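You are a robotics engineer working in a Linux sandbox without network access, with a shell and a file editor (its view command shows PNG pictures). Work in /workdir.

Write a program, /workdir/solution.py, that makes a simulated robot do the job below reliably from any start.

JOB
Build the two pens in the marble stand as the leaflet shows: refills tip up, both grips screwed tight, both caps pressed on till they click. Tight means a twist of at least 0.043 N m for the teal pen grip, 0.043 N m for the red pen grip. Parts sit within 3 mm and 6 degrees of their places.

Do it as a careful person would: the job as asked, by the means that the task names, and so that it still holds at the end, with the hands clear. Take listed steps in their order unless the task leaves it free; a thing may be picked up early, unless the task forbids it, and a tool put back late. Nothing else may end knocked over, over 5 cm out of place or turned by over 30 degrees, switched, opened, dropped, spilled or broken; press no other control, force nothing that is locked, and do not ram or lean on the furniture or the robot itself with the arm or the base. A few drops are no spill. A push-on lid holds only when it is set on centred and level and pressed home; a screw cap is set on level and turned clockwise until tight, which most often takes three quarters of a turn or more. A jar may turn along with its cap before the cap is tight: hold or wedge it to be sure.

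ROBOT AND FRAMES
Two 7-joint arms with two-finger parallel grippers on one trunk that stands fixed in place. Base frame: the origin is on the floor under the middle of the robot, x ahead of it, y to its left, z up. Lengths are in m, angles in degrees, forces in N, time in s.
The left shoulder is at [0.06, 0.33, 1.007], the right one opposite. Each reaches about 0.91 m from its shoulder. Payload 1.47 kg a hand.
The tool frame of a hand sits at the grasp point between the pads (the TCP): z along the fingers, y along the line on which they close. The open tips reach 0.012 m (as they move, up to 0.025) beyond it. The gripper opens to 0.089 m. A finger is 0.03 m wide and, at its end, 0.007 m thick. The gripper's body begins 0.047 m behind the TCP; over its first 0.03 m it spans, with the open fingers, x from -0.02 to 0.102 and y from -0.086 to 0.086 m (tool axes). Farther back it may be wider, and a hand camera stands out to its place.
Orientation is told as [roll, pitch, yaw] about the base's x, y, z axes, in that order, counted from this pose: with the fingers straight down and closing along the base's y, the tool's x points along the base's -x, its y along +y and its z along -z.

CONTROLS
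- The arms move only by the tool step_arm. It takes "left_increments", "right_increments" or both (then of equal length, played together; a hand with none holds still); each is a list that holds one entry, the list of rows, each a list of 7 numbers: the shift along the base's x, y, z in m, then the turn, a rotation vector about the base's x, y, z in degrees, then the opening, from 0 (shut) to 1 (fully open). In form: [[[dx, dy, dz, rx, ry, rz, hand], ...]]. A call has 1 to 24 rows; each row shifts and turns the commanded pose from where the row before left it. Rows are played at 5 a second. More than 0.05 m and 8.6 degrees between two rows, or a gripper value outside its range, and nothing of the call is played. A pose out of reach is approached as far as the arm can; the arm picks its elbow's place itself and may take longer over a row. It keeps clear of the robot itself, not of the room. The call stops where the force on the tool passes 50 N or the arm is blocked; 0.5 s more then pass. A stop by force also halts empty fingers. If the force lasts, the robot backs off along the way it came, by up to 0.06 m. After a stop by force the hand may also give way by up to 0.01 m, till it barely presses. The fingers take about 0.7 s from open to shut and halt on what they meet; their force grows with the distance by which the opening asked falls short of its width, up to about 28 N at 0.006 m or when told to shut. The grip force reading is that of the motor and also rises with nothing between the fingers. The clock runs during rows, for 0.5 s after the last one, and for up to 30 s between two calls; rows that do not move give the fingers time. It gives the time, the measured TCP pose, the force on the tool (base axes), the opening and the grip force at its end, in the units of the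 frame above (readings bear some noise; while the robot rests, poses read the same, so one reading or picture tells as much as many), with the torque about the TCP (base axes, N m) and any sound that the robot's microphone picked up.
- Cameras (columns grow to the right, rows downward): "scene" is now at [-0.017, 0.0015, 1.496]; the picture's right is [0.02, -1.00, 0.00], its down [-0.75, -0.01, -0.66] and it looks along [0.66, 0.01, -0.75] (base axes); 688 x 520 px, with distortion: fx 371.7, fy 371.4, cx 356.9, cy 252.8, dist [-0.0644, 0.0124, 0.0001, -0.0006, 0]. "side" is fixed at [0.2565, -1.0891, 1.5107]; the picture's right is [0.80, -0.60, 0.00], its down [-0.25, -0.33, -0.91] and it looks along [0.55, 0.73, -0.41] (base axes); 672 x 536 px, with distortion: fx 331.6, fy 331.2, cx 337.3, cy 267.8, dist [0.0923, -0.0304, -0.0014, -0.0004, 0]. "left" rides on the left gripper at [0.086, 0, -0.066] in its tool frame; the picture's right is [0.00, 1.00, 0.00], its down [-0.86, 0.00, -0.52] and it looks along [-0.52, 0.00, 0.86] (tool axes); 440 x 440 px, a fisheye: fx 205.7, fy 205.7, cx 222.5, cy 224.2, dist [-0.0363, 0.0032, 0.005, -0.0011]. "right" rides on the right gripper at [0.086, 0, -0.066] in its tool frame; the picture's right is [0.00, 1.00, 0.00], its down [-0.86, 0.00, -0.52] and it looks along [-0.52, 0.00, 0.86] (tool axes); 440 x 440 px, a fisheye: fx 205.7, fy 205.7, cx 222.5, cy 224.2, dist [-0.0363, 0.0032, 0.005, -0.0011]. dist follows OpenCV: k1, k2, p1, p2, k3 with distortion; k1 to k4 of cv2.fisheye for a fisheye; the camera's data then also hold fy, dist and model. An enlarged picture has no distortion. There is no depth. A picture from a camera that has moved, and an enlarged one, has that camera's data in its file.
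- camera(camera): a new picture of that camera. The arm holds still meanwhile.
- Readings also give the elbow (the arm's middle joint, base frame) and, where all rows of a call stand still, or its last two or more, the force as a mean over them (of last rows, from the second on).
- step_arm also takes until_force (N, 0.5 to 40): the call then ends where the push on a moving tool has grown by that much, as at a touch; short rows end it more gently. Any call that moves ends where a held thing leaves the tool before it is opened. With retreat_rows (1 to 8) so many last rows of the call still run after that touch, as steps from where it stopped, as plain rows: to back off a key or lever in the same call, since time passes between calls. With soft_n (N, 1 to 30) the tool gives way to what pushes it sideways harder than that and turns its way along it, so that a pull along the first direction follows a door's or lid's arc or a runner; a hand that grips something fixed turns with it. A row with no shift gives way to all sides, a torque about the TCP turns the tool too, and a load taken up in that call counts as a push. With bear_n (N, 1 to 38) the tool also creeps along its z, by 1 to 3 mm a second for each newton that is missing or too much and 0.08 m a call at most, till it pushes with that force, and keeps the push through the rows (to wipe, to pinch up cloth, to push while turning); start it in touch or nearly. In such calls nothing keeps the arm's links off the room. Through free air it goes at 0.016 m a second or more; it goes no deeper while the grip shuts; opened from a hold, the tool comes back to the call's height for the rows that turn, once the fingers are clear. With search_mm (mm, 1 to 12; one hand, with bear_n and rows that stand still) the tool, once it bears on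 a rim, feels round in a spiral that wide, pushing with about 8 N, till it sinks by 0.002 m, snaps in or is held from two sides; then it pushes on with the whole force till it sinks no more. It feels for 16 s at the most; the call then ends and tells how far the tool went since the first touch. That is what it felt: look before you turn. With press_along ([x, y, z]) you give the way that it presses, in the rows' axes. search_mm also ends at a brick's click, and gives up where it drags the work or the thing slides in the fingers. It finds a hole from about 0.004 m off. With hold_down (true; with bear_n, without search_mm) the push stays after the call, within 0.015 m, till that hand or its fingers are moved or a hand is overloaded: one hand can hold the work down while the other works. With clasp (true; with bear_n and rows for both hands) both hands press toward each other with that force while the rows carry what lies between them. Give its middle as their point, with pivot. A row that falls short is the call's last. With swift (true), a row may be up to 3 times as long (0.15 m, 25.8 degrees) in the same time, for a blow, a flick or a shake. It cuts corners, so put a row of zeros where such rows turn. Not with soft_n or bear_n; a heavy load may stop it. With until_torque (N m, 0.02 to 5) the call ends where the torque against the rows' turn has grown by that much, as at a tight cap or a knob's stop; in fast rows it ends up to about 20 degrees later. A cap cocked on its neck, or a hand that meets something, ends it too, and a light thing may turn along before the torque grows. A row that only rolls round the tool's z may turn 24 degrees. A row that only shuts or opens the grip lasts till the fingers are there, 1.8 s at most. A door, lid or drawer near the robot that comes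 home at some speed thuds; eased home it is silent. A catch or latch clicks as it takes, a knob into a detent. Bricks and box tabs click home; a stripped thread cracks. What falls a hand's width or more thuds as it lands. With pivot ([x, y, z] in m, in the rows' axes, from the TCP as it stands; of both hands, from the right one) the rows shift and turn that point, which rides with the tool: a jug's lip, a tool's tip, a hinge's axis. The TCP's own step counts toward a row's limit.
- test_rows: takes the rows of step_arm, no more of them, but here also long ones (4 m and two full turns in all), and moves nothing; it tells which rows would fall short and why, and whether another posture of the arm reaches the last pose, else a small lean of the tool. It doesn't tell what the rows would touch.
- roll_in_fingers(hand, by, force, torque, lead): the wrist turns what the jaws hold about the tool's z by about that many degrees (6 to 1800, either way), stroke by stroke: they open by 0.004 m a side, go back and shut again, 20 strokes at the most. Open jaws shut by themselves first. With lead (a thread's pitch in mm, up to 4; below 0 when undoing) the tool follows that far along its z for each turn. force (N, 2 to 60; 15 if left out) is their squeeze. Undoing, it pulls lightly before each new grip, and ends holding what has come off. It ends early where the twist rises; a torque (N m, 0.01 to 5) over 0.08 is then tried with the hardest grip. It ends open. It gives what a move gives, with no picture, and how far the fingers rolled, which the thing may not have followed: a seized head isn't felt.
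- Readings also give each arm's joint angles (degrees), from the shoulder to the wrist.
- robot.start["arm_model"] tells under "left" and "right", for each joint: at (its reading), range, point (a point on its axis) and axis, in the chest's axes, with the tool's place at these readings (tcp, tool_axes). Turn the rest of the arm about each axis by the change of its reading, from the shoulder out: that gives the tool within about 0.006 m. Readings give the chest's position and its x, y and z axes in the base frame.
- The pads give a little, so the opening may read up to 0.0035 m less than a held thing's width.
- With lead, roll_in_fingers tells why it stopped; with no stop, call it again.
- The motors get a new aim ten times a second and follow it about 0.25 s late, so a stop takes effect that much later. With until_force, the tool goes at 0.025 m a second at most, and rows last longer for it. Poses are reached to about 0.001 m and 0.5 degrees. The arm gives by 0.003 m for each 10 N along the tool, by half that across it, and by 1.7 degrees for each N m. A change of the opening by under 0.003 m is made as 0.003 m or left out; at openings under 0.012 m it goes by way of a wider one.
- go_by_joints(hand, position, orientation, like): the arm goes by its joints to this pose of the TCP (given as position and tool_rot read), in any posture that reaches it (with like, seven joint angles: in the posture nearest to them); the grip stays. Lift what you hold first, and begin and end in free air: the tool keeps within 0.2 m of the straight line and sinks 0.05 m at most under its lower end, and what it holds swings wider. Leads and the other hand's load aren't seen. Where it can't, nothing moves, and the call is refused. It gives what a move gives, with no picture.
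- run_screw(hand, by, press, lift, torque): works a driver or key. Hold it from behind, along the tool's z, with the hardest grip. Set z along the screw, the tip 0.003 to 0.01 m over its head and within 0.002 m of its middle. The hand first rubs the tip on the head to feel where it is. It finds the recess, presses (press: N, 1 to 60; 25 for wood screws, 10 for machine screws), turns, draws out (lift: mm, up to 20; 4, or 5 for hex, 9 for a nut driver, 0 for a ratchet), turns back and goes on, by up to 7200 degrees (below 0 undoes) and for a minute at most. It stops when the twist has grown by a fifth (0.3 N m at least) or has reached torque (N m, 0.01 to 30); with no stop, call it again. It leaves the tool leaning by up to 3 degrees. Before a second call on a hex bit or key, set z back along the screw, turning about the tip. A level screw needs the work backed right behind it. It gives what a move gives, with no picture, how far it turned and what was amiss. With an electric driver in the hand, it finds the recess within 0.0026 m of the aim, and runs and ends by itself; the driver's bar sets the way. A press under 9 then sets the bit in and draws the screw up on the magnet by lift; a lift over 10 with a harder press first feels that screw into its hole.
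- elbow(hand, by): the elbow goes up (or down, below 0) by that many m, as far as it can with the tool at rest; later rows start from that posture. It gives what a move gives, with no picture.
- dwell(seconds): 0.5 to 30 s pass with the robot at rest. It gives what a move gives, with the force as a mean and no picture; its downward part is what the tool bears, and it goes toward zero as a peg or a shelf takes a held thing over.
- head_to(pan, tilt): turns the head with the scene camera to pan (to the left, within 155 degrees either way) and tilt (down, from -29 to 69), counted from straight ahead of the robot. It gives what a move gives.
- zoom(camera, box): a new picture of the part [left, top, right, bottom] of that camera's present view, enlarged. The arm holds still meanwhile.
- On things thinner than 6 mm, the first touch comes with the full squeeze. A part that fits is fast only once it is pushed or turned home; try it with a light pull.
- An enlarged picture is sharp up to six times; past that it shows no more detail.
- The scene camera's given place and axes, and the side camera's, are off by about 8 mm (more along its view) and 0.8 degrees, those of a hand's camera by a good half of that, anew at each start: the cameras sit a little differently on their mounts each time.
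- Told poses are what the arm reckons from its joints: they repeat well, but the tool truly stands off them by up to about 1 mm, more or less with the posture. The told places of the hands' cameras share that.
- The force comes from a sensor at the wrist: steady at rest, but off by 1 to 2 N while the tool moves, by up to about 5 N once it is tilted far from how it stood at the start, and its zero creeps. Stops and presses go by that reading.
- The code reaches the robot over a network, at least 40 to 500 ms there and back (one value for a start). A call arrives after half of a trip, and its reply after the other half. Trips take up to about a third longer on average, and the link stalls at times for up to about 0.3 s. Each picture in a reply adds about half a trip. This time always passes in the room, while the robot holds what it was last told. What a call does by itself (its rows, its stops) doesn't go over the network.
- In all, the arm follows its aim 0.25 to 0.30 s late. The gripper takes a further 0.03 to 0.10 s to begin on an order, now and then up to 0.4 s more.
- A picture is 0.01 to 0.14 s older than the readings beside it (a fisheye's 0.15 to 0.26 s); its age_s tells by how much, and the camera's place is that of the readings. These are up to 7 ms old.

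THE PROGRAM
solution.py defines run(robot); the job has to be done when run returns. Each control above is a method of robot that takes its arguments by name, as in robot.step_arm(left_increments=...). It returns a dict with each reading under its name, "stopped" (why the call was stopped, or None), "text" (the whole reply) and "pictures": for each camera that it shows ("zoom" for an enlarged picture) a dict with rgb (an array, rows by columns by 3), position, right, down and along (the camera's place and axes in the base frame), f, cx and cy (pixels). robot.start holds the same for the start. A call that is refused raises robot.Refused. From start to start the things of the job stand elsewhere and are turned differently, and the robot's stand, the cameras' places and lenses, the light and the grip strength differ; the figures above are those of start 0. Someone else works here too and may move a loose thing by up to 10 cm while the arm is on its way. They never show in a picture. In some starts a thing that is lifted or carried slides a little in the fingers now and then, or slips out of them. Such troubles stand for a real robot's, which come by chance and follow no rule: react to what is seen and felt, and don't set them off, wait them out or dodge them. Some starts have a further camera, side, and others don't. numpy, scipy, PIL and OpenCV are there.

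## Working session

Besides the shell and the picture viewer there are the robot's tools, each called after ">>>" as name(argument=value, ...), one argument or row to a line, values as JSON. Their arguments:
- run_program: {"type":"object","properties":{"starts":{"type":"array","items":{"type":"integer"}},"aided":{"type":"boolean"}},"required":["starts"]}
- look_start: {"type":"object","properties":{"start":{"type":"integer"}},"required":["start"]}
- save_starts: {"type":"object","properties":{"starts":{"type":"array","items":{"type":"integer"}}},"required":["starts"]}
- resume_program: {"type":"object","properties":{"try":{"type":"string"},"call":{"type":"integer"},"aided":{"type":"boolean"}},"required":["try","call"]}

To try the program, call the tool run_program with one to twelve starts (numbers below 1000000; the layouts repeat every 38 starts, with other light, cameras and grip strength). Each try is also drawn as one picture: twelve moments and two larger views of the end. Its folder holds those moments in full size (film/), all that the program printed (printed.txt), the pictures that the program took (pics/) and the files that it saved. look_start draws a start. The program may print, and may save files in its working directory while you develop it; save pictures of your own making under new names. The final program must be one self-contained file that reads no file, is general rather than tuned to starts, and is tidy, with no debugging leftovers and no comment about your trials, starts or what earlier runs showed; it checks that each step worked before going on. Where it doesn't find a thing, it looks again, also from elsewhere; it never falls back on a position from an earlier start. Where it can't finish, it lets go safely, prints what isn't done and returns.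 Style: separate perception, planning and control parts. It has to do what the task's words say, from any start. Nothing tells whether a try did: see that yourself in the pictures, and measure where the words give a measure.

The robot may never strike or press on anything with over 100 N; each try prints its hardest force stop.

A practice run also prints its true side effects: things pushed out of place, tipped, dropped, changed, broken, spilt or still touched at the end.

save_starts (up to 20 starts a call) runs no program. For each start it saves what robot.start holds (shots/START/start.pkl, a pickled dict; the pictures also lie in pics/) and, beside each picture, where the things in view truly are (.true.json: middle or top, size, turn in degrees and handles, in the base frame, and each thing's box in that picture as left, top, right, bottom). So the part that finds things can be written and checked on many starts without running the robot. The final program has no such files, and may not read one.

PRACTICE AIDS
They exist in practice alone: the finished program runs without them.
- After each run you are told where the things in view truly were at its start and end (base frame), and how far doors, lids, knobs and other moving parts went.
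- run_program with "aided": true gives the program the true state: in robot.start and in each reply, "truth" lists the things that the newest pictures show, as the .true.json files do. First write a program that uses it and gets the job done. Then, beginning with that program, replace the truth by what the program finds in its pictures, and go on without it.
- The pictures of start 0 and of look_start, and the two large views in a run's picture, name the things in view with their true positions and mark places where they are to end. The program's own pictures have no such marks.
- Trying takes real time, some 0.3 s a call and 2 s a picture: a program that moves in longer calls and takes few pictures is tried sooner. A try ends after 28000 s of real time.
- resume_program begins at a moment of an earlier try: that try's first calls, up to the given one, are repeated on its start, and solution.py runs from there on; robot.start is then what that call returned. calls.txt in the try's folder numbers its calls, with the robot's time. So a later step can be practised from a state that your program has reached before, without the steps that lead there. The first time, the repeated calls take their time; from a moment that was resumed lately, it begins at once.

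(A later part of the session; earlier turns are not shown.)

```bash
cd /workdir; cat src/50_k* src/60_p*
```

```text
# ======================================================================================
# Planning: the arms' reach and postures
# ======================================================================================

@dataclass
class Posture:
    """How an arm stands for a tool pose when its elbow is up."""
    elbow: np.ndarray
    wrist: np.ndarray
    stretch: float          # from the shoulder to the wrist
    bend: float             # of the wrist, downward
    twist: float            # of the forearm
    roll: float             # of the tool


class ArmModel:
    """The geometry of one arm, from the model that the robot tells."""

    def __init__(self, start, side):
        model = start['arm_model'][side]
        chest = Pose(np.array(start['chest position'], float), np.array(start['chest axes'], float).T)
        points = chest(model['point'])
        self.side = side
        self.shoulder, elbow, wrist = points[1], points[3], points[5]
        self.upper, self.fore = np.linalg.norm(elbow - self.shoulder), np.linalg.norm(wrist - elbow)
        self.crook = 90 - abs(angle_between(chest.R @ model['axis'][4], wrist - elbow) - 90)
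        wrist = (chest @ Pose(np.array(model['tcp']), np.array(model['tool_axes']).T)).inverse(wrist)
        self.wrist_back, self.wrist_offset = -wrist[2], np.hypot(*wrist[:2])

    def spare_reach(self, tool):
        """By how much the arm is short of full stretch at a tool pose."""
        shoulder = tool.inverse(self.shoulder)
        stretch = np.hypot(shoulder[2] + self.wrist_back, np.hypot(*shoulder[:2]) - self.wrist_offset)
        return self.upper + self.fore - stretch

    def bearing(self, point):
        return heading(point - self.shoulder)

    def within_reach(self, tool, spare=0.012):
        """The pose, drawn in toward the shoulder as far as needed."""
        for _ in range(4):
            tool = tool.shifted(min(self.spare_reach(tool) - spare, 0) * level(self.bearing(tool.p)))
        return tool

    def posture(self, tool):
        back = tool.at(-self.wrist_back)
        outward = level(self.bearing(tool.p))
        for _ in range(4):
            wrist = back - self.wrist_offset * outward
            stretch = np.linalg.norm(wrist - self.shoulder)
            along, across = (wrist - self.shoulder) / stretch, level(self.bearing(wrist) + 90)
            out = min((self.upper ** 2 - self.fore ** 2 + stretch ** 2) / (2 * stretch), self.upper)
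            elbow = self.shoulder + out * along + np.sqrt(self.upper ** 2 - out ** 2) * np.cross(along, across)
            forearm = turn(across * self.crook) @ unit(wrist - elbow)
            hinge = unit(np.cross(forearm, tool.axis) + 1e-6 * across)
            sign = np.sign(hinge @ across)
            outward = sign * np.cross(tool.axis, hinge)
        return Posture(elbow, wrist, stretch, sign * angle_between(forearm, tool.axis),
                       angle_between(sign * hinge, across), angle_between(outward, tool.R[:, 0]))

    def strain(self, tool):
        """How awkward a tool pose is for the arm: near 0 when easy, infinite when ruled out."""
        spare = self.spare_reach(tool)
        if spare < 0.006:
            return np.inf
        posture = self.posture(tool)
        if posture.stretch < 0.22 or posture.roll > 160 or posture.twist > 75:
            return np.inf
        return float(3 * ramp(-spare, -0.035, 0) ** 2 + 3 * ramp(-posture.stretch, -0.33, -0.22) ** 2
                     + 2 * ramp(-abs(posture.bend), -22, 0) + (posture.twist / 50) ** 2 + (posture.roll / 150) ** 2)


# ======================================================================================
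# Planning: routes through the air
# ======================================================================================

def attitude(arm, tool):
    """A tool's lean across and along the arm's plane, and its roll from that plane."""
    axes = turn(-UP * arm.bearing(tool.p)) @ tool.R
    lean = swing(-UP, axes[:, 2])
    return np.r_[turn_vector(lean)[:2], heading((lean.T @ axes)[:, 0])]


def with_attitude(arm, point, angles):
    return upright(point, arm.bearing(point)) @ Pose(np.zeros(3), turn([*angles[:2], 0]) @ tool_axes(angles[2], 0))


def in_plane(arm, point, tilt, roll=0.0):
    """A tool pose that leans straight away from the shoulder."""
    return with_attitude(arm, point, (0, -tilt, roll))


def traverse(arm, start, goal):
    """Poses from one to another that keep the tool's roll in range, and that straighten the
    wrist only with the tool in the arm's plane, where that doesn't wind the forearm up."""
    def stations(tool):
        angles = attitude(arm, tool)
        detour = [angles * [0, 1, 0], np.array([0, -20, 0])] if arm.posture(tool).bend < 12 else []
        return [np.r_[tool.p, a] for a in [angles] + detour]

    poses, way = [start], stations(start) + stations(goal)[::-1]
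    for a, b in zip(way[:-1], way[1:]):
        count = int(max(np.linalg.norm((b - a)[:3]) / 0.035, np.linalg.norm((b - a)[3:]) / 7)) + 1
        poses += [with_attitude(arm, s[:3], s[3:]) for s in np.linspace(a, b, count + 1)[1:]]
    return poses


def aloft(scene, arm, tool, opening, load=()):
    """The pose, moved as needed to be above all things, off the leaflet and within reach."""
    boxes = gripper_boxes(opening)
    lowest = tool(np.vstack([box_corners(boxes), *load]))[:, 2].min()
    tool = arm.within_reach(tool.shifted(UP * max(scene.ceiling() + 0.022 - lowest, 0)))
    while box_distances(tool.inverse(scene.leaflet_sheet()), boxes).min() < 0.02:
        tool = tool.shifted(-0.008 * EX)
    return tool


def climb(arm, low, high):
    """Poses from a low one to one above it, which go straight up as long as the reach allows."""
    spare = min(arm.spare_reach(low), 0.012)
    heights = np.linspace(0, high.p[2] - low.p[2], 2 + int((high.p[2] - low.p[2]) / 0.03))[1:]
    bend = [np.r_[(high.p - low.p)[:2], 0] * ramp(h, 0.6 * heights[-1], heights[-1] + 1e-6) for h in heights]
    return [low] + [arm.within_reach(low.shifted(h * UP + b), spare) for h, b in zip(heights, bend)] + [high]


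def route(scene, arm, start, goal, opening, load=()):
    """The legs of a way up, across and down; load holds points of a held part in the tool frame."""
    height = max(aloft(scene, arm, tool, opening, load).p[2] for tool in (start, goal))
    ends = [tool.shifted(UP * (height - tool.p[2])) for tool in (start, goal)]
    across = [aloft(scene, arm, tool, opening, load) for tool in traverse(arm, *ends)]
    return [climb(arm, start, across[0]), across, climb(arm, goal, across[-1])[::-1]]


def viewpoints(scene, arm, target, opening):
    """Tool poses aloft from which the camera sees a point at a slant, the best first."""
    options = []
    for side in (0, -30, 30, -60, 60):
        eye, tools = target - 0.14 * level(side), []
        for tilt in (30, 20):
            tool = in_plane(arm, eye, tilt)
            tool = aloft(scene, arm, tool.shifted(-(tool.R @ CAMERA_MOUNT.p) * [1, 1, 0]), opening)
            camera = tool @ CAMERA_MOUNT
            off_axis = angle_between(camera.axis, target - camera.p)
            tools.append((min(arm.strain(tool), 20) + abs(side) / 30 + max(off_axis - 45, 0) / 5, tool))
        options.append(cheapest(tools))
    return [tool for _, tool in sorted(options, key=lambda option: option[0])]


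# ======================================================================================
# Planning: grasps, placings and sweeps
# ======================================================================================

MARGINS = np.array([0.001, 0.002, 0.003, 0.003, 0.004, 0.004, 0.004, 0.005, 0.005, 0.005, 0.005, 0.008])
WRIST_ROOM = 0.075
HOVER = 0.014               # of a part's foot over the pen, while the two are lined up
TIP_HEIGHT = 0.0013         # of the finger tips over what a low part lies on
STANDING_TILTS = {30: 0.0, 22: 0.1, 14: 0.3, 37: 0.4, 45: 1.0, 5: 1.0}      # each with its drawback
LYING_TILTS = {78: 0.0, 70: 0.2, 84: 0.3, 62: 0.6, 54: 1.3, 90: 0.6}
FINGER_GAPS = {0.007: 0.0, 0.0045: 0.5, 0.0027: 1.5}


class Surroundings:
    """What the hand has to keep clear of at one place."""

    def __init__(self, scene, place, floor, without):
        points = scene.obstacles(without)
        near = np.linalg.norm((points - place)[:, :2], axis=1) < 0.36
        self.points = points[near & (points[:, 2] > floor + 0.001)]
        self.floor, self.failed_grasps = floor, scene.failed_grasps

    def crowding(self, arm, tool, opening):
        """Near 0 where the hand and wrist have room, infinite where they would touch something."""
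        wrist = arm.posture(tool).wrist
        if min(np.linalg.norm(self.points - wrist, axis=1).min(), wrist[2] - self.floor) < WRIST_ROOM:
            return np.inf
        boxes = gripper_boxes(opening)
        local = tool.inverse(self.points)
        local = local[(abs(local[:, 1]) < 0.11) & (abs(local[:, 0] - 0.03) < 0.11) & (local[:, 2] < 0.05)]
        heights = tool(box_corners(boxes[1:]))[:, 2].reshape(len(boxes) - 1, -1).min(axis=1) - self.floor
        slack = (np.minimum(box_distances(local, boxes).min(axis=0, initial=1), np.r_[1, heights]) - MARGINS).min()
        return np.inf if slack < 0 else 2.5 * float(ramp(-slack, -0.007, 0)) ** 2


def low_corner(kind):
    """The corner of the pads, in the tool frame, that is lowest when they hold a part upright."""
    return np.array([-PAD_HALF_WIDTH, 0, tip_reach(kind.widths[0])])


def standing_grasp(kind, azimuth, tilt, hold):
    """The tool's pose in the frame of an upright part; the pads' contact begins just above hold."""
    axes = tool_axes(azimuth, tilt)
    behind = min(PAD_HALF_WIDTH, 0.002 / np.tan(np.radians(max(tilt, 1))))
    return Pose(hold * UP - behind * level(azimuth) - axes @ low_corner(kind), axes)


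def lying_grasp(kind, tilt, hold, depth):
    """The tool's pose in the frame of a lying part, whose x points down, for a tool that has
    this tilt once the part is upright. None if the pads would hardly reach the part."""
    axes, slope = tool_axes(0, tilt), np.tan(np.radians(abs(90 - tilt)))
    along_tip, along_side = min(depth / max(slope, 1e-6), 2 * PAD_HALF_WIDTH), depth * slope
    reach = (along_tip + along_side) / 2
    if min(hold + reach, kind.shape.length - 0.002) - max(hold - reach, 0) < 0.005:
        return None
    sign = 1 if tilt <= 90 else -1
    corner = np.array([depth, 0, hold + sign * (along_tip - along_side) / 2])
    return Pose(corner - axes @ (low_corner(kind) * [-sign, 1, 1]), axes)


def grasp_families(part, lying_holds):
    """Yields (drawback, tool poses); the poses of a family hold the part in the same way."""
    kind = part.kind
    if part.stands:
        frame = upright(part.middle - UP * kind.shape.length / 2, part.pose.yaw)
        azimuths = range(0, 360, 60 if kind is BARRELS else 12)
        for (rank, hold), (tilt, drawback) in itertools.product(enumerate(kind.standing_holds), STANDING_TILTS.items()):
            yield drawback + 0.5 * rank, [frame @ standing_grasp(kind, a, tilt, hold) for a in azimuths]
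    else:
        depths = {0.0035: 0.7} if kind.radius > 0.008 else {}
        depths[kind.radius - TIP_HEIGHT] = 0.0
        for (rank, hold), tilt, depth in itertools.product(enumerate(lying_holds), LYING_TILTS, depths):
            grasp = lying_grasp(kind, tilt, hold, depth)
            if grasp:
                yield LYING_TILTS[tilt] + depths[depth] + 0.2 * rank, [lying(part.pose.p, part.pose.axis) @ grasp]


def release_height(kind, held):
    """How far down in the pen the hand can bring a part that it holds like this."""
    return max(kind.seat + kind.travel, kind.pad_limit - held.inverse(low_corner(kind))[2])


def lifting_strain(arm, tool, lift):
    """The strain at a pose from which the tool also has to go straight up."""
    return arm.strain(tool) if arm.spare_reach(tool.shifted(lift * UP)) > 0.004 else np.inf


def plan_placing(scene, arm, part, held, colour):
    """(cost, yaw) for the best turn in which an arm can bring a held part into a pen, or None."""
    kind, low = part.kind, release_height(part.kind, held)
    if low > kind.engaged - 0.001:
        return None
    seat = scene.in_pen(colour, low)
    around = Surroundings(scene, seat.p, scene.table, [part, *scene.pens[colour]])
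    options = []
    for yaw in range(0, 360, 60 if kind is BARRELS else 10):
        tool = seat @ upright(np.zeros(3), yaw) @ held.inverse
        cost = lifting_strain(arm, tool, kind.entry + HOVER + 0.002 - low)
        if np.isfinite(cost):
            options.append((cost + around.crowding(arm, tool, kind.widths[1] + 0.012), yaw))
    return cheapest(options)


@dataclass
class Pick:
    side: str
    part: Part
    held: Pose              # the part's pose in the tool frame
    width: float            # the most that it measures between the pads
    gap: float              # left on either side of it as the fingers come down

    @property
    def opening(self):
        return self.width + 2 * self.gap

    @property
    def tool(self):
        return self.part.pose @ self.held.inverse


def pick_options(arm, part, tools, width, around):
    """Yields (cost, Pick) for those of the tool poses at which the arm can take the part."""
    for tool in tools:
        strain = lifting_strain(arm, tool, 0.07 if part.kind.slot else 0.03)
        strain += sum(2 for failed in around.failed_grasps if tool.near(failed, 0.012, 15))
        for gap, drawback in FINGER_GAPS.items() if np.isfinite(strain) else ():
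            crowding = around.crowding(arm, tool, width + 2 * gap)
            yield strain + drawback + crowding, Pick(arm.side, part, tool.inverse @ part.pose, width, gap)
            if crowding < 0.5:
                break


def surroundings_of(scene, part):
    return Surroundings(scene, part.middle, min(scene.support(part.middle), part.middle[2] - 0.002), [part])


def still_possible(scene, arm, pick):
    """Whether a pick has room and is in reach now that its part has been seen better."""
    return np.isfinite(arm.strain(pick.tool) + surroundings_of(scene, pick.part).crowding(arm, pick.tool, pick.opening))


def plan_pick(scene, arms, parts, colour):
    """The best way to take one of the parts so that the same hand can bring it into a pen."""
    best = (np.inf, None)
    for part in parts:
        around = surroundings_of(scene, part)
        families = sorted(grasp_families(part, part.kind.lying_holds), key=lambda family: family[0])
        for (drawback, tools), arm in itertools.product(families, arms):
            picking = drawback < best[0] and cheapest(pick_options(arm, part, tools, part.kind.widths[1], around))
            if picking and drawback + picking[0] < best[0]:
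                placing = plan_placing(scene, arm, part, picking[1].held, colour)
                if placing and drawback + picking[0] + placing[0] < best[0]:
                    best = (drawback + picking[0] + placing[0], picking[1])
    return best[1]


def carrying_grasps(part):
    """Yields (drawback, tool pose, width) of all grasps that will do for shifting a part."""
    kind, length, half_turn = part.kind, part.kind.shape.length, upright(np.zeros(3), 180)
    holds = length * (0.5 + np.array([0, 1, -1, 2, -2, 3, -3, 4, -4, 5, -5]) / 10)
    for drawback, tools in grasp_families(part, holds):
        for tool in tools + ([] if part.stands else [tools[0] @ half_turn]):
            yield drawback, tool, kind.widths[1]
    if not part.stands and 0.02 < length < 0.06:
        for side, tilt, offset in itertools.product((90, -90), (0, 20, -20), (0, 0.006, -0.006, 0.011, -0.011)):
            axes = tool_axes(heading(part.pose.axis) + side, tilt)
            height = 0.002 + PAD_HALF_WIDTH * abs(axes[2, 0]) - kind.radius
            tip = part.middle + offset * level(heading(axes[:, 0])) + height * UP
            yield 1 + abs(tilt) / 20 + 80 * abs(offset), Pose(tip - tip_reach(length) * axes[:, 2], axes), length


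def free_places(scene, part):
    """Places on the table before the stand that have room round them, the roomiest first."""
    obstacles = scene.obstacles([part])
    places = [scene.stand([x, y, 0]) for x in np.arange(-0.18, -0.09, 0.02) for y in np.arange(-0.2, 0.13, 0.02)]
    rooms = [min(np.linalg.norm((obstacles - place)[:, :2], axis=1).min(), 0.075)
             - 0.05 * apart(place, scene.stand([-0.14, 0, 0])) for place in places]
    return [places[k] for k in np.argsort(rooms)[::-1][:40:3]]


def plan_putting(scene, arms, side, part, held, colour):
    """A pose on the table where a hand can put a part down; given a pen's colour, one from which
    it can be taken on to that pen."""
    arm = next(arm for arm in arms if arm.side == side)
    for place, yaw in itertools.product(free_places(scene, part), (0, 45, -45, 90, -90, 135, -135, 180)):
        if part.stands:
            rest = upright(place, part.pose.yaw + yaw)
        else:
            rest = lying(place + part.kind.radius * UP - level(yaw) * part.kind.shape.length / 2, level(yaw))
            rest = Pose(rest.p, rest.R @ lying(rest.p, part.pose.axis).R.T @ part.pose.R)
        tool, moved = rest @ held.inverse, replace(part, pose=rest)
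        if (arm.strain(tool) < 4 and Surroundings(scene, place, scene.table, [part]).crowding(arm, tool, 0.06) < 1
                and (not colour or plan_pick(scene.with_part(part, moved), arms, [moved], colour))):
            return rest
    return None


def plan_shift(scene, arms, parts, colour):
    """(Pick, resting pose) to shift a part that no hand can take straight into a pen; Nones if there is no way."""
    for part, arm in itertools.product(parts, arms):
        around = surroundings_of(scene, part)
        best = cheapest((drawback + cost, pick) for drawback, tool, width in carrying_grasps(part)
                        for cost, pick in pick_options(arm, part, [tool], width, around))
        rest = best and plan_putting(scene, arms, arm.side, part, best[1].held, colour)
        if rest:
            return best[1], rest
    return None, None


@dataclass
class Sweep:
    """A range of azimuths over which a hand can swing round a pen while it holds its top part."""
    side: str
    kind: Kind
    tilt: float
    low: float
    high: float

    @property
    def opening(self):
        return self.kind.widths[1] + 0.012

    def tool(self, foot, azimuth):
        return upright(foot) @ standing_grasp(self.kind, azimuth, self.tilt, self.kind.standing_holds[0])

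    def arc(self, tool, foot, azimuth, step):
        """Poses that swing a tool round the pen to an azimuth."""
        middle = (self.low + self.high) / 2
        by = azimuth - middle - wrap(heading(np.cross(UP, tool.R[:, 1])) - middle)
        angles = np.linspace(0, by, 2 + int(abs(by) / (step + 0.01)))
        return [tool.turned(turn(UP * angle), foot) for angle in angles[1:]]

    def stroke_for(self, clip, by):
        """The azimuths at which to grip a cap and to let it go, best with the pads off its clip."""
        options = []
        for azimuth in np.arange(self.low, self.high + 1, 2.0):
            end = np.clip(azimuth + by, self.low, self.high)
            off_centre = abs(azimuth + end - self.low - self.high) / 2
            on_clip = ramp(abs(wrap(azimuth - clip, 180)), 20, 40)
            options.append((abs(azimuth + by - end) / 25 + on_clip + off_centre / 300, azimuth, end))
        return cheapest(options)[1:]


def plan_sweep(scene, arms, part, colour):
    """The widest sweep round a pen, with the tool as upright as the reach allows."""
    around = Surroundings(scene, part.pose.p, scene.table, scene.pens[colour])
    options = []
    for arm, tilt in itertools.product(arms, (0, 8, 15, 22, 30, 37)):
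        sweep = Sweep(arm.side, part.kind, tilt, 0, 0)
        azimuths = arm.bearing(part.pose.p) + np.arange(-120, 121, 10)
        tools = [sweep.tool(part.pose.p, azimuth) for azimuth in azimuths]
        free = [arm.spare_reach(tool) > 0.014 and arm.strain(tool) < 3.5
                and around.crowding(arm, tool, sweep.opening) < 1 for tool in tools]
        for is_free, group in itertools.groupby(zip(free, azimuths), key=lambda pair: pair[0]):
            span = [azimuth for _, azimuth in group]
            if is_free and len(span) > 4:
                options.append((span[0] - span[-1] + 2 * tilt, replace(sweep, low=span[0], high=span[-1])))
    best = cheapest(options)
    if not best:
        raise Trouble(f'no hand can swing round the {colour} pen')
    return best[1]


def plan_touch(arms, point):
    """(side, tool pose) to set the shut finger tips on a point: flat, or else with their lower edge."""
    options = []
    for arm, tilt in itertools.product(arms, (0, 8, 15, 22, 30, 37, 45)):
        axes = tool_axes(arm.bearing(point), tilt)
        tool = Pose(point - axes @ [0.001 - PAD_HALF_WIDTH if tilt else 0, 0, tip_reach(0)], axes)
        options.append((lifting_strain(arm, tool, 0.03) + tilt / 10, arm.side, tool))
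    best = cheapest(options)
    if not best:
        raise Trouble('the place is out of reach')
    return best[1:]
```

```bash
cd /workdir; cat src/70_c* src/75_w*
```

```text
# ======================================================================================
# Control: one hand with its camera
# ======================================================================================

class Link:
    """The robot and its latest readings."""

    def __init__(self, robot):
        self.robot = robot
        self.readings = robot.start

    def call(self, control, **arguments):
        try:
            reply = getattr(self.robot, control)(**arguments)
        except self.robot.Refused as refusal:
            raise Trouble(f'{control} was refused: {refusal}') from refusal
        if 'left_position' in reply:
            self.readings = reply
        return reply


class Hand:
    """Moves one arm and takes pictures with its camera. `aim` mirrors the commanded pose."""

    def __init__(self, link, side):
        self.link, self.side = link, side
        self.arm = ArmModel(link.readings, side)
        self.lens = link.readings['pictures'][side]
        self.correction = Pose(np.zeros(3))     # of the camera's place on its mount
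        self.offset = np.zeros(3)               # makes its readings agree with the other hand's
        self.aim = self.pose
        self.asked = self.opening

    def reading(self, name):
        return np.array(self.link.readings[f'{self.side}_{name}'], float)

    @property
    def pose(self):
        return Pose(self.reading('position') + self.offset, axes_from_told(self.reading('tool_rot')))

    @property
    def opening(self):
        return float(self.reading('opening'))

    @property
    def force(self):
        return self.reading('contact_force')

    def play(self, poses, **options):
        """Plays poses as rows, with the opening last asked for, and gives the last reply."""
        for first in range(0, len(poses), 24):
            line = [self.aim, *poses[first:first + 24]]
            rows = [[*map(float, b.p - a.p), *map(float, turn_vector(b.R @ a.R.T)), min(self.asked / FULL_OPENING, 1.0)]
                    for a, b in zip(line[:-1], line[1:])]
            reply = self.link.call('step_arm', **{f'{self.side}_increments': [rows]}, **options)
            self.aim = self.pose if 'bear_n' in options else self.nearest_on(line) if reply['stopped'] else line[-1]
            if reply['stopped']:
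                break
        return reply

    def nearest_on(self, line):
        """The pose along a line of poses that lies nearest to the tool."""
        poses = [a.toward(b, share) for a, b in zip(line[:-1], line[1:]) for share in np.linspace(0, 1, 11)]
        return min(poses, key=lambda pose: np.hypot(*(np.array(pose.gap(self.pose)) * [1, 0.001])))

    def cut(self, poses, pace):
        """Straight stretches through poses, cut into steps of at most a pace, and turns to match."""
        steps, last, spin = [], self.aim, min(320 * pace, 8.0)
        for pose in poses:
            distance, angle = last.gap(pose)
            count = int(np.ceil(max(distance / pace, angle / spin, 1e-6)))
            steps += [last.toward(pose, (k + 1) / count) for k in range(count)]
            last = pose
        return steps

    def move(self, *poses, pace=0.025):
        """Moves through free air."""
        reply = self.play(self.cut(poses + poses[-1:], pace))
        if not reply['stopped'] and not self.pose.near(poses[-1], 0.0015, 0.7):
            self.aim = self.pose
            reply = self.play(self.cut(poses[-1:] * 2, pace))
        if reply['stopped'] or not self.pose.near(poses[-1], 0.005, 2.5):
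            self.aim = self.pose
            raise Trouble(f"the {self.side} hand did not arrive: {reply['stopped'] or 'it fell short'}")

    def follow(self, legs, pace=0.04):
        """Moves along the legs of a route, and pauses at its corners so as not to cut them."""
        poses = []
        for leg in legs:
            if not leg[0].near(leg[-1], 0.0005, 0.2):
                poses += leg[1:] + leg[-1:]
        if poses:
            self.move(*poses[:-1], pace=pace)

    def settle(self, goal, tolerance=0.0005):
        """Nudges the tool toward a goal while it reads more than a level tolerance off."""
        for _ in range(2):
            miss = goal.p - self.pose.p
            if np.hypot(*miss[:2]) > tolerance or abs(miss[2]) > 0.001:
                self.play([self.aim.shifted(0.7 * miss)] * 2)

    def feel_down(self, depth, force, pace=0.002):
        """Goes down by a depth unless it meets a force first; tells whether it met one."""
        return bool(self.play(self.cut([self.aim.shifted(-depth * UP)], pace), until_force=force)['stopped'])

    def search_down(self, width):
        """Feels round in a spiral for the hole that the held part has just missed."""
        self.play([self.aim] * 3, bear_n=8, search_mm=1000 * width, press_along=[0, 0, -1])

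    def push(self, limit):
        """Pushes straight down, harder and harder up to a force, until a click is heard; tells whether it was."""
        start, zero, clicked = self.pose, self.force[2], False
        for _ in range(20):
            drift = (self.pose.p - start.p) * [1, 1, 0]
            reply = self.play(self.cut([self.aim.shifted(-0.0025 * UP - drift)] * 2, 0.001))
            clicked = bool(reply.get('heard'))
            if clicked or reply['stopped'] or self.force[2] - zero > limit or self.pose.p[2] < start.p[2] - 0.012:
                break
        self.play(self.cut([start], 0.005))
        return clicked

    def grip(self, opening):
        self.asked = opening
        self.play([self.aim] * 2)

    def raise_elbow(self):
        """Brings the elbow back up, as it wanders with the moves; not while a roll holds it aside."""
        posture, elbow = self.arm.posture(self.pose), self.reading('elbow')
        if posture.roll < 45 and np.linalg.norm(posture.elbow - elbow) > 0.07:
            with contextlib.suppress(Trouble):
                self.link.call('elbow', hand=self.side, by=float(posture.elbow[2] - elbow[2] + 0.01))

    def swing_to(self, pose, joints):
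        """Goes to a pose by the joints, to take up a new posture."""
        self.link.call('go_by_joints', hand=self.side, position=(pose.p - self.offset).tolist(),
                       orientation=told_from_axes(pose.R), like=[float(q) for q in joints])
        self.aim = self.pose

    def fisheye_pixels(self, points):
        local = (self.pose @ CAMERA_MOUNT @ self.correction).inverse(points)
        off_axis = np.hypot(local[:, 0], local[:, 1]) + 1e-9
        angle = np.arctan2(off_axis, local[:, 2])
        bent = angle * (1 + sum(k * angle ** (2 * n + 2) for n, k in enumerate(self.lens['dist'])))
        return np.array([self.lens['cx'], self.lens['cy']]) + local[:, :2] * (self.lens['f'] * bent / off_axis)[:, None]

    def look(self, points, margin=0.012):
        """An enlarged picture that shows these points with a margin round them."""
        points = np.atleast_2d(points)
        pixels = self.fisheye_pixels(np.vstack([points + margin * d for d in np.vstack([np.eye(3), -np.eye(3)])]))
        size = np.array(self.lens['rgb'].shape[1::-1])
        half = float(np.clip(np.ptp(pixels, axis=0).max() / 2, 34, 130))
        middle = np.clip((pixels.min(axis=0) + pixels.max(axis=0)) / 2, half, size - half)
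        box = [int(round(v)) for v in (*(middle - half), *(middle + half))]
        picture = self.link.call('zoom', camera=self.side, box=box)['pictures']['zoom']
        axes = Rotation.from_matrix(np.array([picture['right'], picture['down'], picture['along']]).T).as_matrix()
        camera = Pose(picture['position'] + self.offset, axes).toward(self.pose @ CAMERA_MOUNT, 0.5)
        return View(picture['rgb'], picture['f'], (picture['cx'], picture['cy']), camera @ self.correction,
                    camera @ CAMERA_MOUNT.inverse, self.opening)


# ======================================================================================
# Control: both hands at the table
# ======================================================================================

TABLE_GUESS = 0.74          # only starts the search; the height is measured on the stand
LOOKOUTS = ((-0.15, 0.16, 0.32), (-0.07, 0.22, 0.30), (-0.24, 0.13, 0.28))      # from the stand, to either side
HIGH = 1.12                 # at this height the hands clear everything on the tables


@dataclass
class Load:
    """A part in a hand."""
    hand: Hand
    part: Part
    held: Pose              # its pose in the tool frame
    width: float            # the opening read when it was gripped


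class Workshop:
    """Moves the hands about the table, looks at it, and takes things up and puts them down."""

    def __init__(self, robot):
        link = Link(robot)
        self.hands = {side: Hand(link, side) for side in SIDES}
        self.arms = [hand.arm for hand in self.hands.values()]
        self.scene = Scene()
        self.load = None
        self.lookouts = itertools.cycle(LOOKOUTS)

    def outline(self, hand):
        """Points of what a hand holds, in its tool frame."""
        return [self.load.held(self.load.part.kind.shape.skin)] if self.load and self.load.hand is hand else []

    def travel(self, hand, goal, opening=None):
        """Goes over the things to a pose; the fingers take a new opening on the way, once aloft."""
        opening = hand.asked if opening is None else opening
        load = self.outline(hand)
        up, across, down = route(self.scene, hand.arm, hand.aim, goal, max(hand.asked, opening), load)
        pace = 0.012 if load else 0.04
        if abs(opening - hand.asked) < 0.001:
            hand.follow([up, across], pace)
        else:
            hand.follow([up])
            hand.asked = opening
            hand.follow([across])
            if abs(hand.opening - opening) > 0.002:
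                hand.grip(opening)
        hand.raise_elbow()
        hand.follow([down], pace)

    def parking(self, hand):
        return in_plane(hand.arm, [0.36, 0.46 * np.sign(hand.arm.shoulder[1]), HIGH], 12)

    def take_over(self, side):
        """Gets the other hand out of the way and gives this one."""
        other = self.hands[SIDES[side == 'left']]
        if other.pose.gap(self.parking(other))[0] > 0.02:
            self.travel(other, self.parking(other))
        return self.hands[side]

    def get_ready(self):
        """Raises both hands and brings the arms into a posture with the elbows up."""
        for hand in self.hands.values():
            hand.move(hand.arm.within_reach(hand.aim.shifted(UP * (HIGH + 0.01 - hand.aim.p[2]))), pace=0.04)
        waiting = sorted(self.hands.values(), key=lambda hand: abs(hand.pose.p[1]))
        for (x, y), hand in itertools.product(((0.45, 0.30), (0.48, 0.22), (0.42, 0.40)), list(waiting)):
            pose = in_plane(hand.arm, [x, y * np.sign(hand.arm.shoulder[1]), HIGH + 0.01], 15)
            if hand in waiting:
                with contextlib.suppress(Trouble):
                    hand.swing_to(pose, [hand.arm.bearing(pose.p), -20, 0, 115, 0, 70, 0])
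                    waiting.remove(hand)
        for hand in waiting:
            hand.move(*traverse(hand.arm, hand.aim, self.parking(hand))[1:], pace=0.04)

    def overhead(self, hand, low, high, table):
        """An overhead view of a stretch of the table, from where the hand is."""
        ys = np.linspace(low[1], high[1], 1 + round((high[1] - low[1]) / 0.3))
        tiles = [hand.look([(x, y, table) for x in (low[0], high[0]) for y in pair], 0.008)
                 for pair in zip(ys[:-1], ys[1:])]
        return overhead_view(tiles, low, high, table)

    def find_stand(self):
        """Looks for the stand with either hand, from several places."""
        for (x, y), hand in itertools.product(((0.50, 0.17), (0.58, 0.25), (0.42, 0.14)), self.hands.values()):
            pose = hand.arm.within_reach(in_plane(hand.arm, [x, y * np.sign(hand.arm.shoulder[1]), HIGH], 15))
            hand.move(*traverse(hand.arm, hand.aim, pose)[1:], pace=0.04)
            self.scene.stand = find_stand([self.overhead(hand, (0.45, -0.33), (0.95, 0.33), TABLE_GUESS)], TABLE_GUESS)
            if self.scene.stand:
                return
        raise Trouble('the stand was not found')

    def feel_height(self, hand, point):
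        """The height at which the shut finger tips meet a surface near a point; None if they don't."""
        tool = plan_touch([hand.arm], point)[1]
        hand.move(tool.shifted(0.006 * UP))
        hand.settle(tool.shifted(0.006 * UP))
        return point[2] + hand.pose.p[2] - tool.p[2] if hand.feel_down(0.012, 2, pace=0.001) else None

    def feel_stand(self, hand, middle):
        """The height of the stand's top, felt in front of its middle."""
        point = middle - 0.02 * self.scene.stand.R[:, 0]
        above = plan_touch([hand.arm], point)[1].shifted(0.02 * UP)
        self.travel(hand, above, 0.0)
        height = self.feel_height(hand, point)
        self.travel(hand, aloft(self.scene, hand.arm, above, FULL_OPENING), FULL_OPENING)
        if not height:
            raise Trouble(f'the {hand.side} hand did not feel the stand')
        return height

    def calibrate(self, hand):
        """Finds how a hand's camera sits on its mount; gives the stand's pose as that hand sees it."""
        scene, fits = self.scene, ([], [])
        hand.correction = Pose(np.zeros(3))
        top = scene.stand.at(STAND_TOP)
        for tilt, roll, back in ((30, 0, 0.02), (18, 55, 0.02), (8, 0, 0.06), (18, -55, 0.02), (45, 0, 0.02)):
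            pose = in_plane(hand.arm, top - back * level(hand.arm.bearing(top)), tilt, roll)
            self.travel(hand, aloft(scene, hand.arm, pose, FULL_OPENING))
            view = hand.look([scene.stand(place + STAND_TOP * UP) for place in SOCKET_PLACES.values()], 0.035)
            for found, fit in zip(fits, find_sockets(view, scene.stand)):
                found += [fit] if fit.quality > 0.7 else []
        if min(map(len, fits)) < 3:
            raise Trouble(f'the {hand.side} camera did not see the sockets')
        middle = np.mean(calibrate_camera(fits)[1], axis=0)
        correction, (teal, red), scatter = calibrate_camera(fits, self.feel_stand(hand, middle))
        if scatter > 4 or abs(apart(teal, red) - apart(*SOCKET_PLACES.values())) > 0.002:
            raise Trouble(f'the views of the {hand.side} camera do not agree')
        hand.correction = correction
        return upright((teal + red) / 2 - STAND_TOP * UP, heading(teal - red) - 90)

    def calibrate_both(self):
        """Calibrates both cameras, and makes both hands agree on the stand's place."""
        seen = {}
        for side in SIDES:
            self.scene.stand = seen[side] = self.calibrate(self.take_over(side))
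        if seen['left'].gap(seen['right'])[0] > 0.005:
            raise Trouble("the hands do not agree on the stand's place")
        self.scene.stand = seen['left'].toward(seen['right'], 0.5)
        for side, hand in self.hands.items():
            hand.offset = self.scene.stand.p - seen[side].p
            hand.aim = hand.aim.shifted(hand.offset)

    def close_up(self, place, reach):
        hands = sorted(self.hands.values(), key=lambda hand: apart(hand.pose.p, place))
        return [hand.look(place, reach) for hand in hands]

    def survey(self):
        """Looks over the whole table with both hands; from other places while parts are missing."""
        scene = self.scene
        for x, y, height in itertools.islice(self.lookouts, len(LOOKOUTS)):
            for hand in sorted(self.hands.values(), key=lambda hand: abs(hand.pose.p[1])):
                point = scene.stand([x, y * np.sign(hand.arm.shoulder[1]), height])
                point[1] = np.sign(hand.arm.shoulder[1]) * max(np.sign(hand.arm.shoulder[1]) * point[1], 0.08)
                self.travel(hand, aloft(scene, hand.arm, in_plane(hand.arm, point, 18), hand.asked, self.outline(hand)))
            low, high = scene.stand.p[:2] + (-0.26, -0.31), scene.stand.p[:2] + (0.24, 0.36)
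            views = [self.overhead(hand, low, high, scene.table) for hand in self.hands.values()]
            scene.in_hand = [self.load.part] if self.load else []
            survey(scene, views, self.close_up)
            if all(scene.missing(kind) <= 0 for kind in KINDS):
                return

    def refind(self, hand, part, span):
        pose = refind(hand.look(part.skin, span + 0.006), self.scene, part, span)
        if not pose:
            raise Trouble(f'the {part.kind.name} is not where it was')
        part.pose = pose

    def hover(self, hand, tool, part, opening):
        """The pose above a grasp at which the finger tips clear the part."""
        tips = tool(box_corners(gripper_boxes(opening)[:1]))[:, 2].min()
        return hand.arm.within_reach(tool.shifted(UP * (part.skin[:, 2].max() + 0.012 - tips)), 0.004)

    def approach(self, pick):
        """Looks at a part from above and from close by; tells whether the pick still holds good."""
        hand, part = self.take_over(pick.side), pick.part
        self.travel(hand, aloft(self.scene, hand.arm, pick.tool, pick.opening), pick.opening)
        self.refind(hand, part, 0.008)
        hand.follow([climb(hand.arm, self.hover(hand, pick.tool, part, pick.opening), hand.aim)[::-1]])
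        self.refind(hand, part, 0.003)
        return still_possible(self.scene, hand.arm, pick)

    def take(self, pick):
        """Grips the part that the hand has approached, and lifts it a little."""
        hand, part = self.hands[pick.side], pick.part
        self.scene.failed_grasps.append(pick.tool)
        self.lower_fingers(hand, pick)
        tool = hand.pose
        hand.grip(0)
        if not part.kind.widths[0] - 0.004 < hand.opening < pick.width + 0.002:
            hand.grip(pick.opening)
            raise Trouble(f'the fingers did not close on the {part.kind.name}')
        held = tool.inverse @ part.pose
        self.load = Load(hand, part, held.shifted(-EY * held.at(part.kind.shape.length / 2)[1]), hand.opening)
        self.scene.loose.remove(part)
        self.scene.failed_grasps.pop()
        hand.move(hand.aim.shifted(0.025 * UP), pace=0.005)
        self.check_load()

    def lower_fingers(self, hand, pick):
        """Brings the open fingers down round a part; round a low one until they touch what it lies on."""
        tool = pick.tool
        above = self.hover(hand, tool, pick.part, pick.opening)
        hand.move(above)
        tips = tool(box_corners(gripper_boxes(pick.opening)[:1]))[:, 2].min()
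        touching = tips - self.scene.support(pick.part.middle) < 0.0025
        met = hand.feel_down(above.p[2] - tool.p[2] - 0.004, 3, pace=0.004)
        if not met:
            hand.settle(tool.shifted(0.004 * UP))
            met = hand.feel_down(0.008 if touching else 0.004, 3, pace=0.001)
        if met:
            closing_drop = max(tip_reach(pick.width) - tip_reach(pick.opening), 0)
            hand.move(hand.aim.shifted((TIP_HEIGHT + closing_drop) * UP))
        if hand.pose.p[2] > tool.p[2] + 0.0025:
            raise Trouble(f'the fingers met something beside the {pick.part.kind.name}')

    def check_load(self):
        if self.load.hand.opening < self.load.width - 0.0035:
            name, self.load = self.load.part.kind.name, None
            raise Trouble(f'the {name} slipped out of the fingers')

    def measure_load(self, mouth):
        """Sees how the load sits in the fingers; gives the view, which also shows a point below it."""
        self.check_load()
        load, length = self.load, self.load.part.kind.shape.length
        guess = load.hand.pose @ load.held
        views = [load.hand.look([guess.p, guess.at(min(length, CAP.length)), mouth], 0.018)]
        if length > CAP.length:
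            views.append(load.hand.look([guess.p, guess.at(length)], 0.016))
        pose = find_in_hand(views, load.part.kind, views[0].tool @ load.held, self.scene.solids())
        if not pose:
            raise Trouble('it is not seen in the fingers')
        load.held = views[0].tool.inverse @ pose
        return views[0]

    def let_go(self, opening):
        """Opens the fingers and gives the part that they held."""
        load, self.load = self.load, None
        load.part.pose = load.hand.pose @ load.held
        load.hand.grip(opening)
        return load.part

    def put_down(self, rest):
        """Sets the load down on the table in a pose."""
        load = self.load
        self.travel(load.hand, (rest @ load.held.inverse).shifted(0.03 * UP))
        self.check_load()
        load.hand.feel_down(0.045, 3, pace=0.004)
        self.let_go(load.width + 0.016).pose = rest
        self.scene.loose.append(load.part)

    def inspect(self, hand, colour, low, high):
        """Yields slanting views of a stretch of a pen, each from another side."""
        ends = [self.scene.in_pen(colour, height).p for height in (low, high)]
        for tool in viewpoints(self.scene, hand.arm, np.mean(ends, axis=0), hand.asked)[:3]:
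            self.travel(hand, tool)
            yield hand.look(ends, 0.02)
```

```bash
cd /workdir; cat src/80_j*; cat dev/build.sh dev/inject.py
```

```text
# ======================================================================================
# The job
# ======================================================================================

TIGHT = 0.07                # N m; the twist asked for, and room for the sensor's error
THREAD = 1100               # about how far a grip turns before it is tight
SOCKET_PLAY = 5.0           # how far tightening turns a barrel in its socket
HARDEST_PUSH = 43           # N
ATTEMPTS = 8


@dataclass(frozen=True)
class Step:
    action: object
    kind: Kind
    colour: str
    outcome: str

    def __str__(self):
        return f"the {self.colour} pen's {self.kind.name} {self.outcome}"


class Job:
    """The leaflet's steps, each checked, and tried again after a fresh look if it goes wrong."""

    def __init__(self, robot):
        self.shop = Workshop(robot)
        self.scene = self.shop.scene
        self.done = set()
        self.clicked = set()    # the caps that were heard to snap on
        self.unsure = False     # of what the last try at a step has left on the pen
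        finishes = {GRIPS: [(self.screw, 'screwed tight')],
                    CAPS: [(self.turn_clip, 'turned to the front'), (self.press, 'pressed on')]}
        self.steps = [Step(action, kind, colour, outcome) for kind, colour in itertools.product(KINDS, COLOURS)
                      for action, outcome in [(self.fit, 'put in place'), *finishes.get(kind, [])]]

    def steps_left(self):
        return [step for step in self.steps if step not in self.done]

    def prepare(self):
        self.shop.get_ready()
        for _ in range(ATTEMPTS):
            try:
                self.shop.find_stand()
                return self.shop.calibrate_both()
            except Trouble as trouble:
                print(f'Trouble with getting ready: {trouble}.')
        raise Trouble('the cameras could not be calibrated')

    def work(self):
        self.prepare()
        failures, surveyed = collections.Counter(), False
        while self.steps_left():
            step = self.steps_left()[0]
            try:
                if not surveyed:
                    self.recover(step, failures[step])
                    surveyed = True
                step.action(step.kind, step.colour)
                self.done.add(step)
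                self.unsure = False
            except Trouble as trouble:
                print(f'Trouble with getting {step}: {trouble}.')
                failures[step] += 1
                surveyed, self.unsure = False, True
                if failures[step] == ATTEMPTS:
                    return

    def recover(self, step, failures):
        """Frees empty fingers, looks over the table, and puts a load down that keeps failing."""
        shop = self.shop
        with contextlib.suppress(Trouble):
            if shop.load:
                shop.check_load()
        for hand in shop.hands.values():
            if not shop.outline(hand) and hand.asked == 0:
                hand.grip(hand.opening + 0.012)
        shop.survey()
        if shop.load and failures > 1:
            self.put_aside(step.colour)

    def put_aside(self, colour):
        shop, load = self.shop, self.shop.load
        rest = plan_putting(self.scene, shop.arms, load.hand.side, load.part, load.held, colour)
        if not rest:
            raise Trouble(f'there is no room to put the {load.part.kind.name} down')
        shop.take_over(load.hand.side)
        shop.put_down(rest)

    def finish(self):
        """Lets go of anything that is still held, and takes the hands away."""
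        shop = self.shop
        if shop.load:
            with contextlib.suppress(Trouble):
                self.put_aside(None)
        for hand in shop.hands.values():
            with contextlib.suppress(Trouble):
                if not shop.outline(hand) and hand.asked == 0:
                    hand.grip(hand.opening + 0.012)
                if self.scene.stand:
                    shop.travel(hand, shop.parking(hand))

    # ---- putting a part in place ----

    def fit(self, kind, colour):
        """Puts a part into a pen, and takes it up again if it is then seen to sit too high."""
        shop, scene = self.shop, self.scene
        place, own = kind.seat + kind.travel, colour if kind.coloured else None
        height = self.height_on_pen(kind, colour, place) if self.unsure and not shop.load else None
        for _ in range(3):
            if height and height > place + 0.002:
                scene.loose.append(Part(kind, own, scene.in_pen(colour, height)))
                self.pick_up(scene.loose[-1:], colour)
            elif height is not None:
                return scene.pens[colour].append(Part(kind, own, scene.in_pen(colour, place)))
            elif not shop.load:
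                self.pick_up(scene.supply(kind, colour), colour)
            if not any(self.insert(colour) for _ in range(3)):
                raise Trouble('it does not go in')
            shop.let_go(kind.widths[1] + 0.012)
            height = self.height_on_pen(kind, colour, place)
            if height is None:
                break
        raise Trouble('it is not seen in its place')

    def pick_up(self, parts, colour):
        """Takes one of these parts for a pen; a part that lies awkwardly is first shifted."""
        shop = self.shop
        if not parts:
            raise Trouble('the part was not found')
        for _ in range(4):
            pick = plan_pick(self.scene, shop.arms, parts, colour)
            pick, rest = (pick, None) if pick else plan_shift(self.scene, shop.arms, parts, colour)
            if not pick:
                break
            if shop.approach(pick):
                shop.take(pick)
                if not rest:
                    return
                shop.put_down(rest)
        raise Trouble('no hand can get at the part')

    def line_up(self, colour):
        """Holds the load beside a pen's mouth, and measures both in one picture. Gives the pose
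        that the part would have on the socket's floor."""
        shop, scene, load = self.shop, self.scene, self.shop.load
        hand, kind = shop.take_over(load.hand.side), load.part.kind
        placing = plan_placing(scene, hand.arm, load.part, load.held, colour)
        if not placing:
            raise Trouble('the hand cannot bring it to the pen')
        over = scene.in_pen(colour, kind.entry + HOVER) @ upright(np.zeros(3), placing[1])
        tool = over @ load.held.inverse
        forward = unit(np.cross(UP, tool.R[:, 1]))
        camera_ahead = forward @ ((tool @ CAMERA_MOUNT).p - over.p) > -0.015
        offsets = (-0.022, -0.032) if camera_ahead else (0.022, 0.010) if tool.axis[2] < -0.15 else (0.010, 0.0)
        feature = {BARRELS: SOCKET, CAPS: RING}.get(kind, BARREL_TOP)
        for offset in offsets:
            shop.travel(hand, tool.shifted(offset * forward))
            view = shop.measure_load(scene.in_pen(colour, min(kind.entry, NECK.z1)).p)
            floor = find_pen(view, scene, colour, feature, [(kind.shape, view.tool @ load.held)])
            if floor is not None:
                return Pose(floor, over.R)
        raise Trouble('the pen is not where it was')

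    def insert(self, colour):
        """Lowers the load into a pen, feeling for the mouth if it misses; tells whether it went in."""
        floor, load = self.line_up(colour), self.shop.load
        hand, kind = load.hand, load.part.kind
        tool = floor.shifted((kind.entry + 0.003) * UP) @ load.held.inverse
        hand.move(tool.shifted((HOVER - 0.003) * UP), pace=0.01)
        if not hand.feel_down(HOVER - 0.003, 3, pace=0.004):
            hand.settle(tool)

        def height():
            return (hand.pose @ load.held).p[2] - floor.p[2]

        low, searches = release_height(kind, load.held) - 0.002, 0
        while True:
            before = height()
            hand.feel_down(max(before - low, 0), 3)
            self.shop.check_load()
            stuck = height() > before - 0.0015
            if height() < kind.engaged or stuck and searches == 2:
                return height() < kind.engaged
            if stuck:
                hand.search_down(0.003)
                searches += 1

    def inspector(self, colour):
        """The hand that is at the stand; if neither is, the one on that pen's side."""
        pen = self.scene.in_pen(colour, 0).p
        return self.shop.take_over(min(self.shop.hands.values(), key=lambda hand: apart(hand.pose.p, pen)).side)

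    def height_on_pen(self, kind, colour, expected):
        """How high the foot of a part is seen in a pen, or None. A height that is more than
        expected has to be borne out from other sides."""
        low, heights = STAND_TOP - SOCKET_FLOOR if kind is BARRELS else SHOULDER, []
        for view in self.shop.inspect(self.inspector(colour), colour, low, kind.seat + kind.shape.length):
            height = find_on_pen(view, self.scene, colour, kind)
            heights += [] if height is None else [height]
            if heights and np.mean(heights) < expected + 0.0012:
                break
        return float(np.median(heights)) if heights else None

    # ---- turning and pressing a part on its pen ----

    def pinpoint(self, hand, colour):
        """The foot of the top part of a pen, from where the hand is. A part that has come off
        has to be put in place anew."""
        part = self.scene.pens[colour][-1]
        foot = find_top_part(hand.look(part.skin, 0.008), self.scene, part)
        if foot is None:
            self.doubt(colour)
        return foot

    def doubt(self, colour):
        part = self.scene.pens[colour].pop()
        self.done -= {step for step in self.steps if step.kind is part.kind and step.colour == colour}
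        raise Trouble(f'the {part.kind.name} is not seen on the pen')

    def reach_for(self, hand, sweep, colour, azimuth):
        """Brings the open fingers round the top part of a pen, and gives that part's foot."""
        shop, part = self.shop, self.scene.pens[colour][-1]
        shop.travel(hand, shop.hover(hand, sweep.tool(part.pose.p, azimuth), part, sweep.opening), sweep.opening)
        foot = self.pinpoint(hand, colour)
        tool = sweep.tool(foot, azimuth)
        above = shop.hover(hand, tool, part, sweep.opening)
        hand.move(above)
        if hand.feel_down(above.p[2] - tool.p[2], 4, pace=0.004):
            raise Trouble('the fingers met something on the pen')
        hand.settle(tool)
        return foot

    def clasp(self, hand, kind):
        hand.grip(0)
        if not kind.widths[0] - 0.004 < hand.opening < kind.widths[1] + 0.002:
            raise Trouble(f'the fingers did not close on the {kind.name}')

    def screw(self, kind, colour):
        """Turns the grip stroke by stroke, until two strokes in a row meet the full twist at once."""
        part = self.scene.pens[colour][-1]
        sweep = plan_sweep(self.scene, self.shop.arms, part, colour)
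        hand, step = self.shop.take_over(sweep.side), 8 if sweep.tilt else 20
        foot = self.reach_for(hand, sweep, colour, sweep.high)
        turned = firm = 0
        while True:
            self.clasp(hand, kind)
            hand.play([hand.aim.shifted(-0.001 * UP)])
            trial = sweep.arc(hand.aim, foot, sweep.high - 30, 3)
            met = turned > THREAD and hand.play(trial, until_torque=TIGHT)['stopped']
            firm, end = (firm + 1, sweep.high - 45) if met else (0, sweep.low)
            hand.play(sweep.arc(hand.aim, foot, end, 5 if met else step))
            turned += sweep.high - end
            if firm == 2:
                break
            hand.grip(sweep.opening)
            if turned > 2 * THREAD:
                raise Trouble('it does not get tight')
            hand.play(sweep.arc(hand.aim, foot, sweep.high, step) + [sweep.tool(foot, sweep.high)])
            hand.settle(sweep.tool(foot, sweep.high), 0.0007)
        hand.play(sweep.arc(hand.aim, foot, end + SOCKET_PLAY, 2.5))
        hand.grip(sweep.opening)
        height = self.height_on_pen(kind, colour, kind.seat)
        if height is None or height > kind.seat + 0.0015:
            raise Trouble('it is not down on its seat')
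        part.pose = self.scene.in_pen(colour, kind.seat)

    def clip_heading(self, hand, colour):
        part = self.scene.pens[colour][-1]
        for view in self.shop.inspect(hand, colour, SHOULDER, CAPS.seat + CAP.length):
            foot = find_top_part(view, self.scene, part)
            if foot is not None:
                return find_clip(view, upright(foot), colour)
        self.doubt(colour)

    def turn_clip(self, kind, colour):
        """Turns a cap on its pen until its clip faces the front."""
        sweep = plan_sweep(self.scene, self.shop.arms, self.scene.pens[colour][-1], colour)
        for tolerance in np.geomspace(2.5, 4.5, 7):
            clip = self.clip_heading(self.inspector(colour), colour)
            error = wrap(self.scene.stand.yaw + 180 - clip)
            if abs(error) < tolerance:
                return
            hand = self.shop.take_over(sweep.side)
            azimuth, end = sweep.stroke_for(clip, error)
            foot = self.reach_for(hand, sweep, colour, azimuth)
            self.clasp(hand, kind)
            hand.play(sweep.arc(hand.aim, foot, end, 6))
            hand.grip(sweep.opening)
        raise Trouble('the clip does not come to the front')

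    def press(self, kind, colour):
        """Presses a cap on with the shut finger tips till it clicks, and feels whether it is home."""
        shop, part = self.shop, self.scene.pens[colour][-1]
        side, tool = plan_touch(shop.arms, part.pose.at(CAP.length))
        hand = shop.take_over(side)
        shop.travel(hand, tool.shifted(0.025 * UP), 0.035)
        top = self.pinpoint(hand, colour) + CAP.length * UP
        hand.grip(0)
        if not shop.feel_height(hand, top):
            self.doubt(colour)
        if hand.push(HARDEST_PUSH):
            self.clicked.add(part)
        home, height = self.scene.in_pen(colour, kind.seat), shop.feel_height(hand, top)
        if not height or height > home.at(CAP.length)[2] + (0.004 if part in self.clicked else 0.001):
            raise Trouble('it did not click home')
        part.pose = home


def run(robot):
    job = Job(robot)
    try:
        job.work()
    except Trouble as trouble:
        print(f'Stopped: {trouble}.')
    job.finish()
    for step in job.steps_left():
        print(f'Not done: {step}.')
#!/bin/bash
# build.sh final | build.sh dev [extra files]
cd /workdir
if [ "$1" = final ]; then cat src/*.py > solution.py; else shift; cat src/*.py dev/hooks.py "$@" > solution.py; fi
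python3 -m py_compile solution.py

# ---- practice only: let a part fall on the way, to exercise the recovery ----
INJECT=dict(kinds=('cap','cap'),stop=None)
_travel=Workshop.travel
def _travel2(self,hand,goal,opening=None):
    load=self.load
    if load and 'rng' not in DEV:
        DEV['rng']=np.random.default_rng(int(abs(hand.correction.p).sum()*1e9)%100000); DEV['todo']=set()
        for k in INJECT['kinds']: DEV['todo'].add((k,1-min(n for q,n in DEV['todo'] if q==k) if any(q==k for q,n in DEV['todo']) else int(DEV['rng'].integers(2))))
    if load and load.hand is hand and DEV.get('lining'):
        key=(load.part.kind.name,sum(self.scene.has(load.part.kind,c) for c in COLOURS))
        if key in DEV['todo']:
            DEV['todo'].remove(key)
            up,across,down=route(self.scene,hand.arm,hand.aim,goal,hand.asked,self.outline(hand))
            way=hand.cut(up[1:]+across[1:]+down[1:],0.012); k=int(DEV['rng'].integers(2,len(way)-1))
            j=max(k-20,0)
            if j: hand.play(way[:j])
            line=[hand.aim]+way[j:k+3]
            rows=[[*map(float,b.p-a.p),*map(float,turn_vector(b.R@a.R.T)),0.0 if i<k-j else (load.width+0.008)/FULL_OPENING] for i,(a,b) in enumerate(zip(line[:-1],line[1:]))]
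            hand.link.call('step_arm',**{hand.side+'_increments':[rows]}); hand.aim=line[-1]; hand.asked=load.width+0.008; hand.play([hand.aim]*3); hand.grip(0)
            log('INJECTED',key[0],mm((way[k]@load.held).p),k,len(way))
            raise Trouble('injected drop')
    return _travel(self,hand,goal,opening)
Workshop.travel=_travel2
_line_up=Job.line_up
def _line_up2(self,colour):
    DEV['lining']=True
    try: return _line_up(self,colour)
    finally: DEV['lining']=False
Job.line_up=_line_up2
_init3=Job.__init__
def _init4(self,robot):
    _init3(self,robot)
    if INJECT['stop']: self.steps=self.steps[:[str(s) for s in self.steps].index(INJECT['stop'])]
Job.__init__=_init4
```

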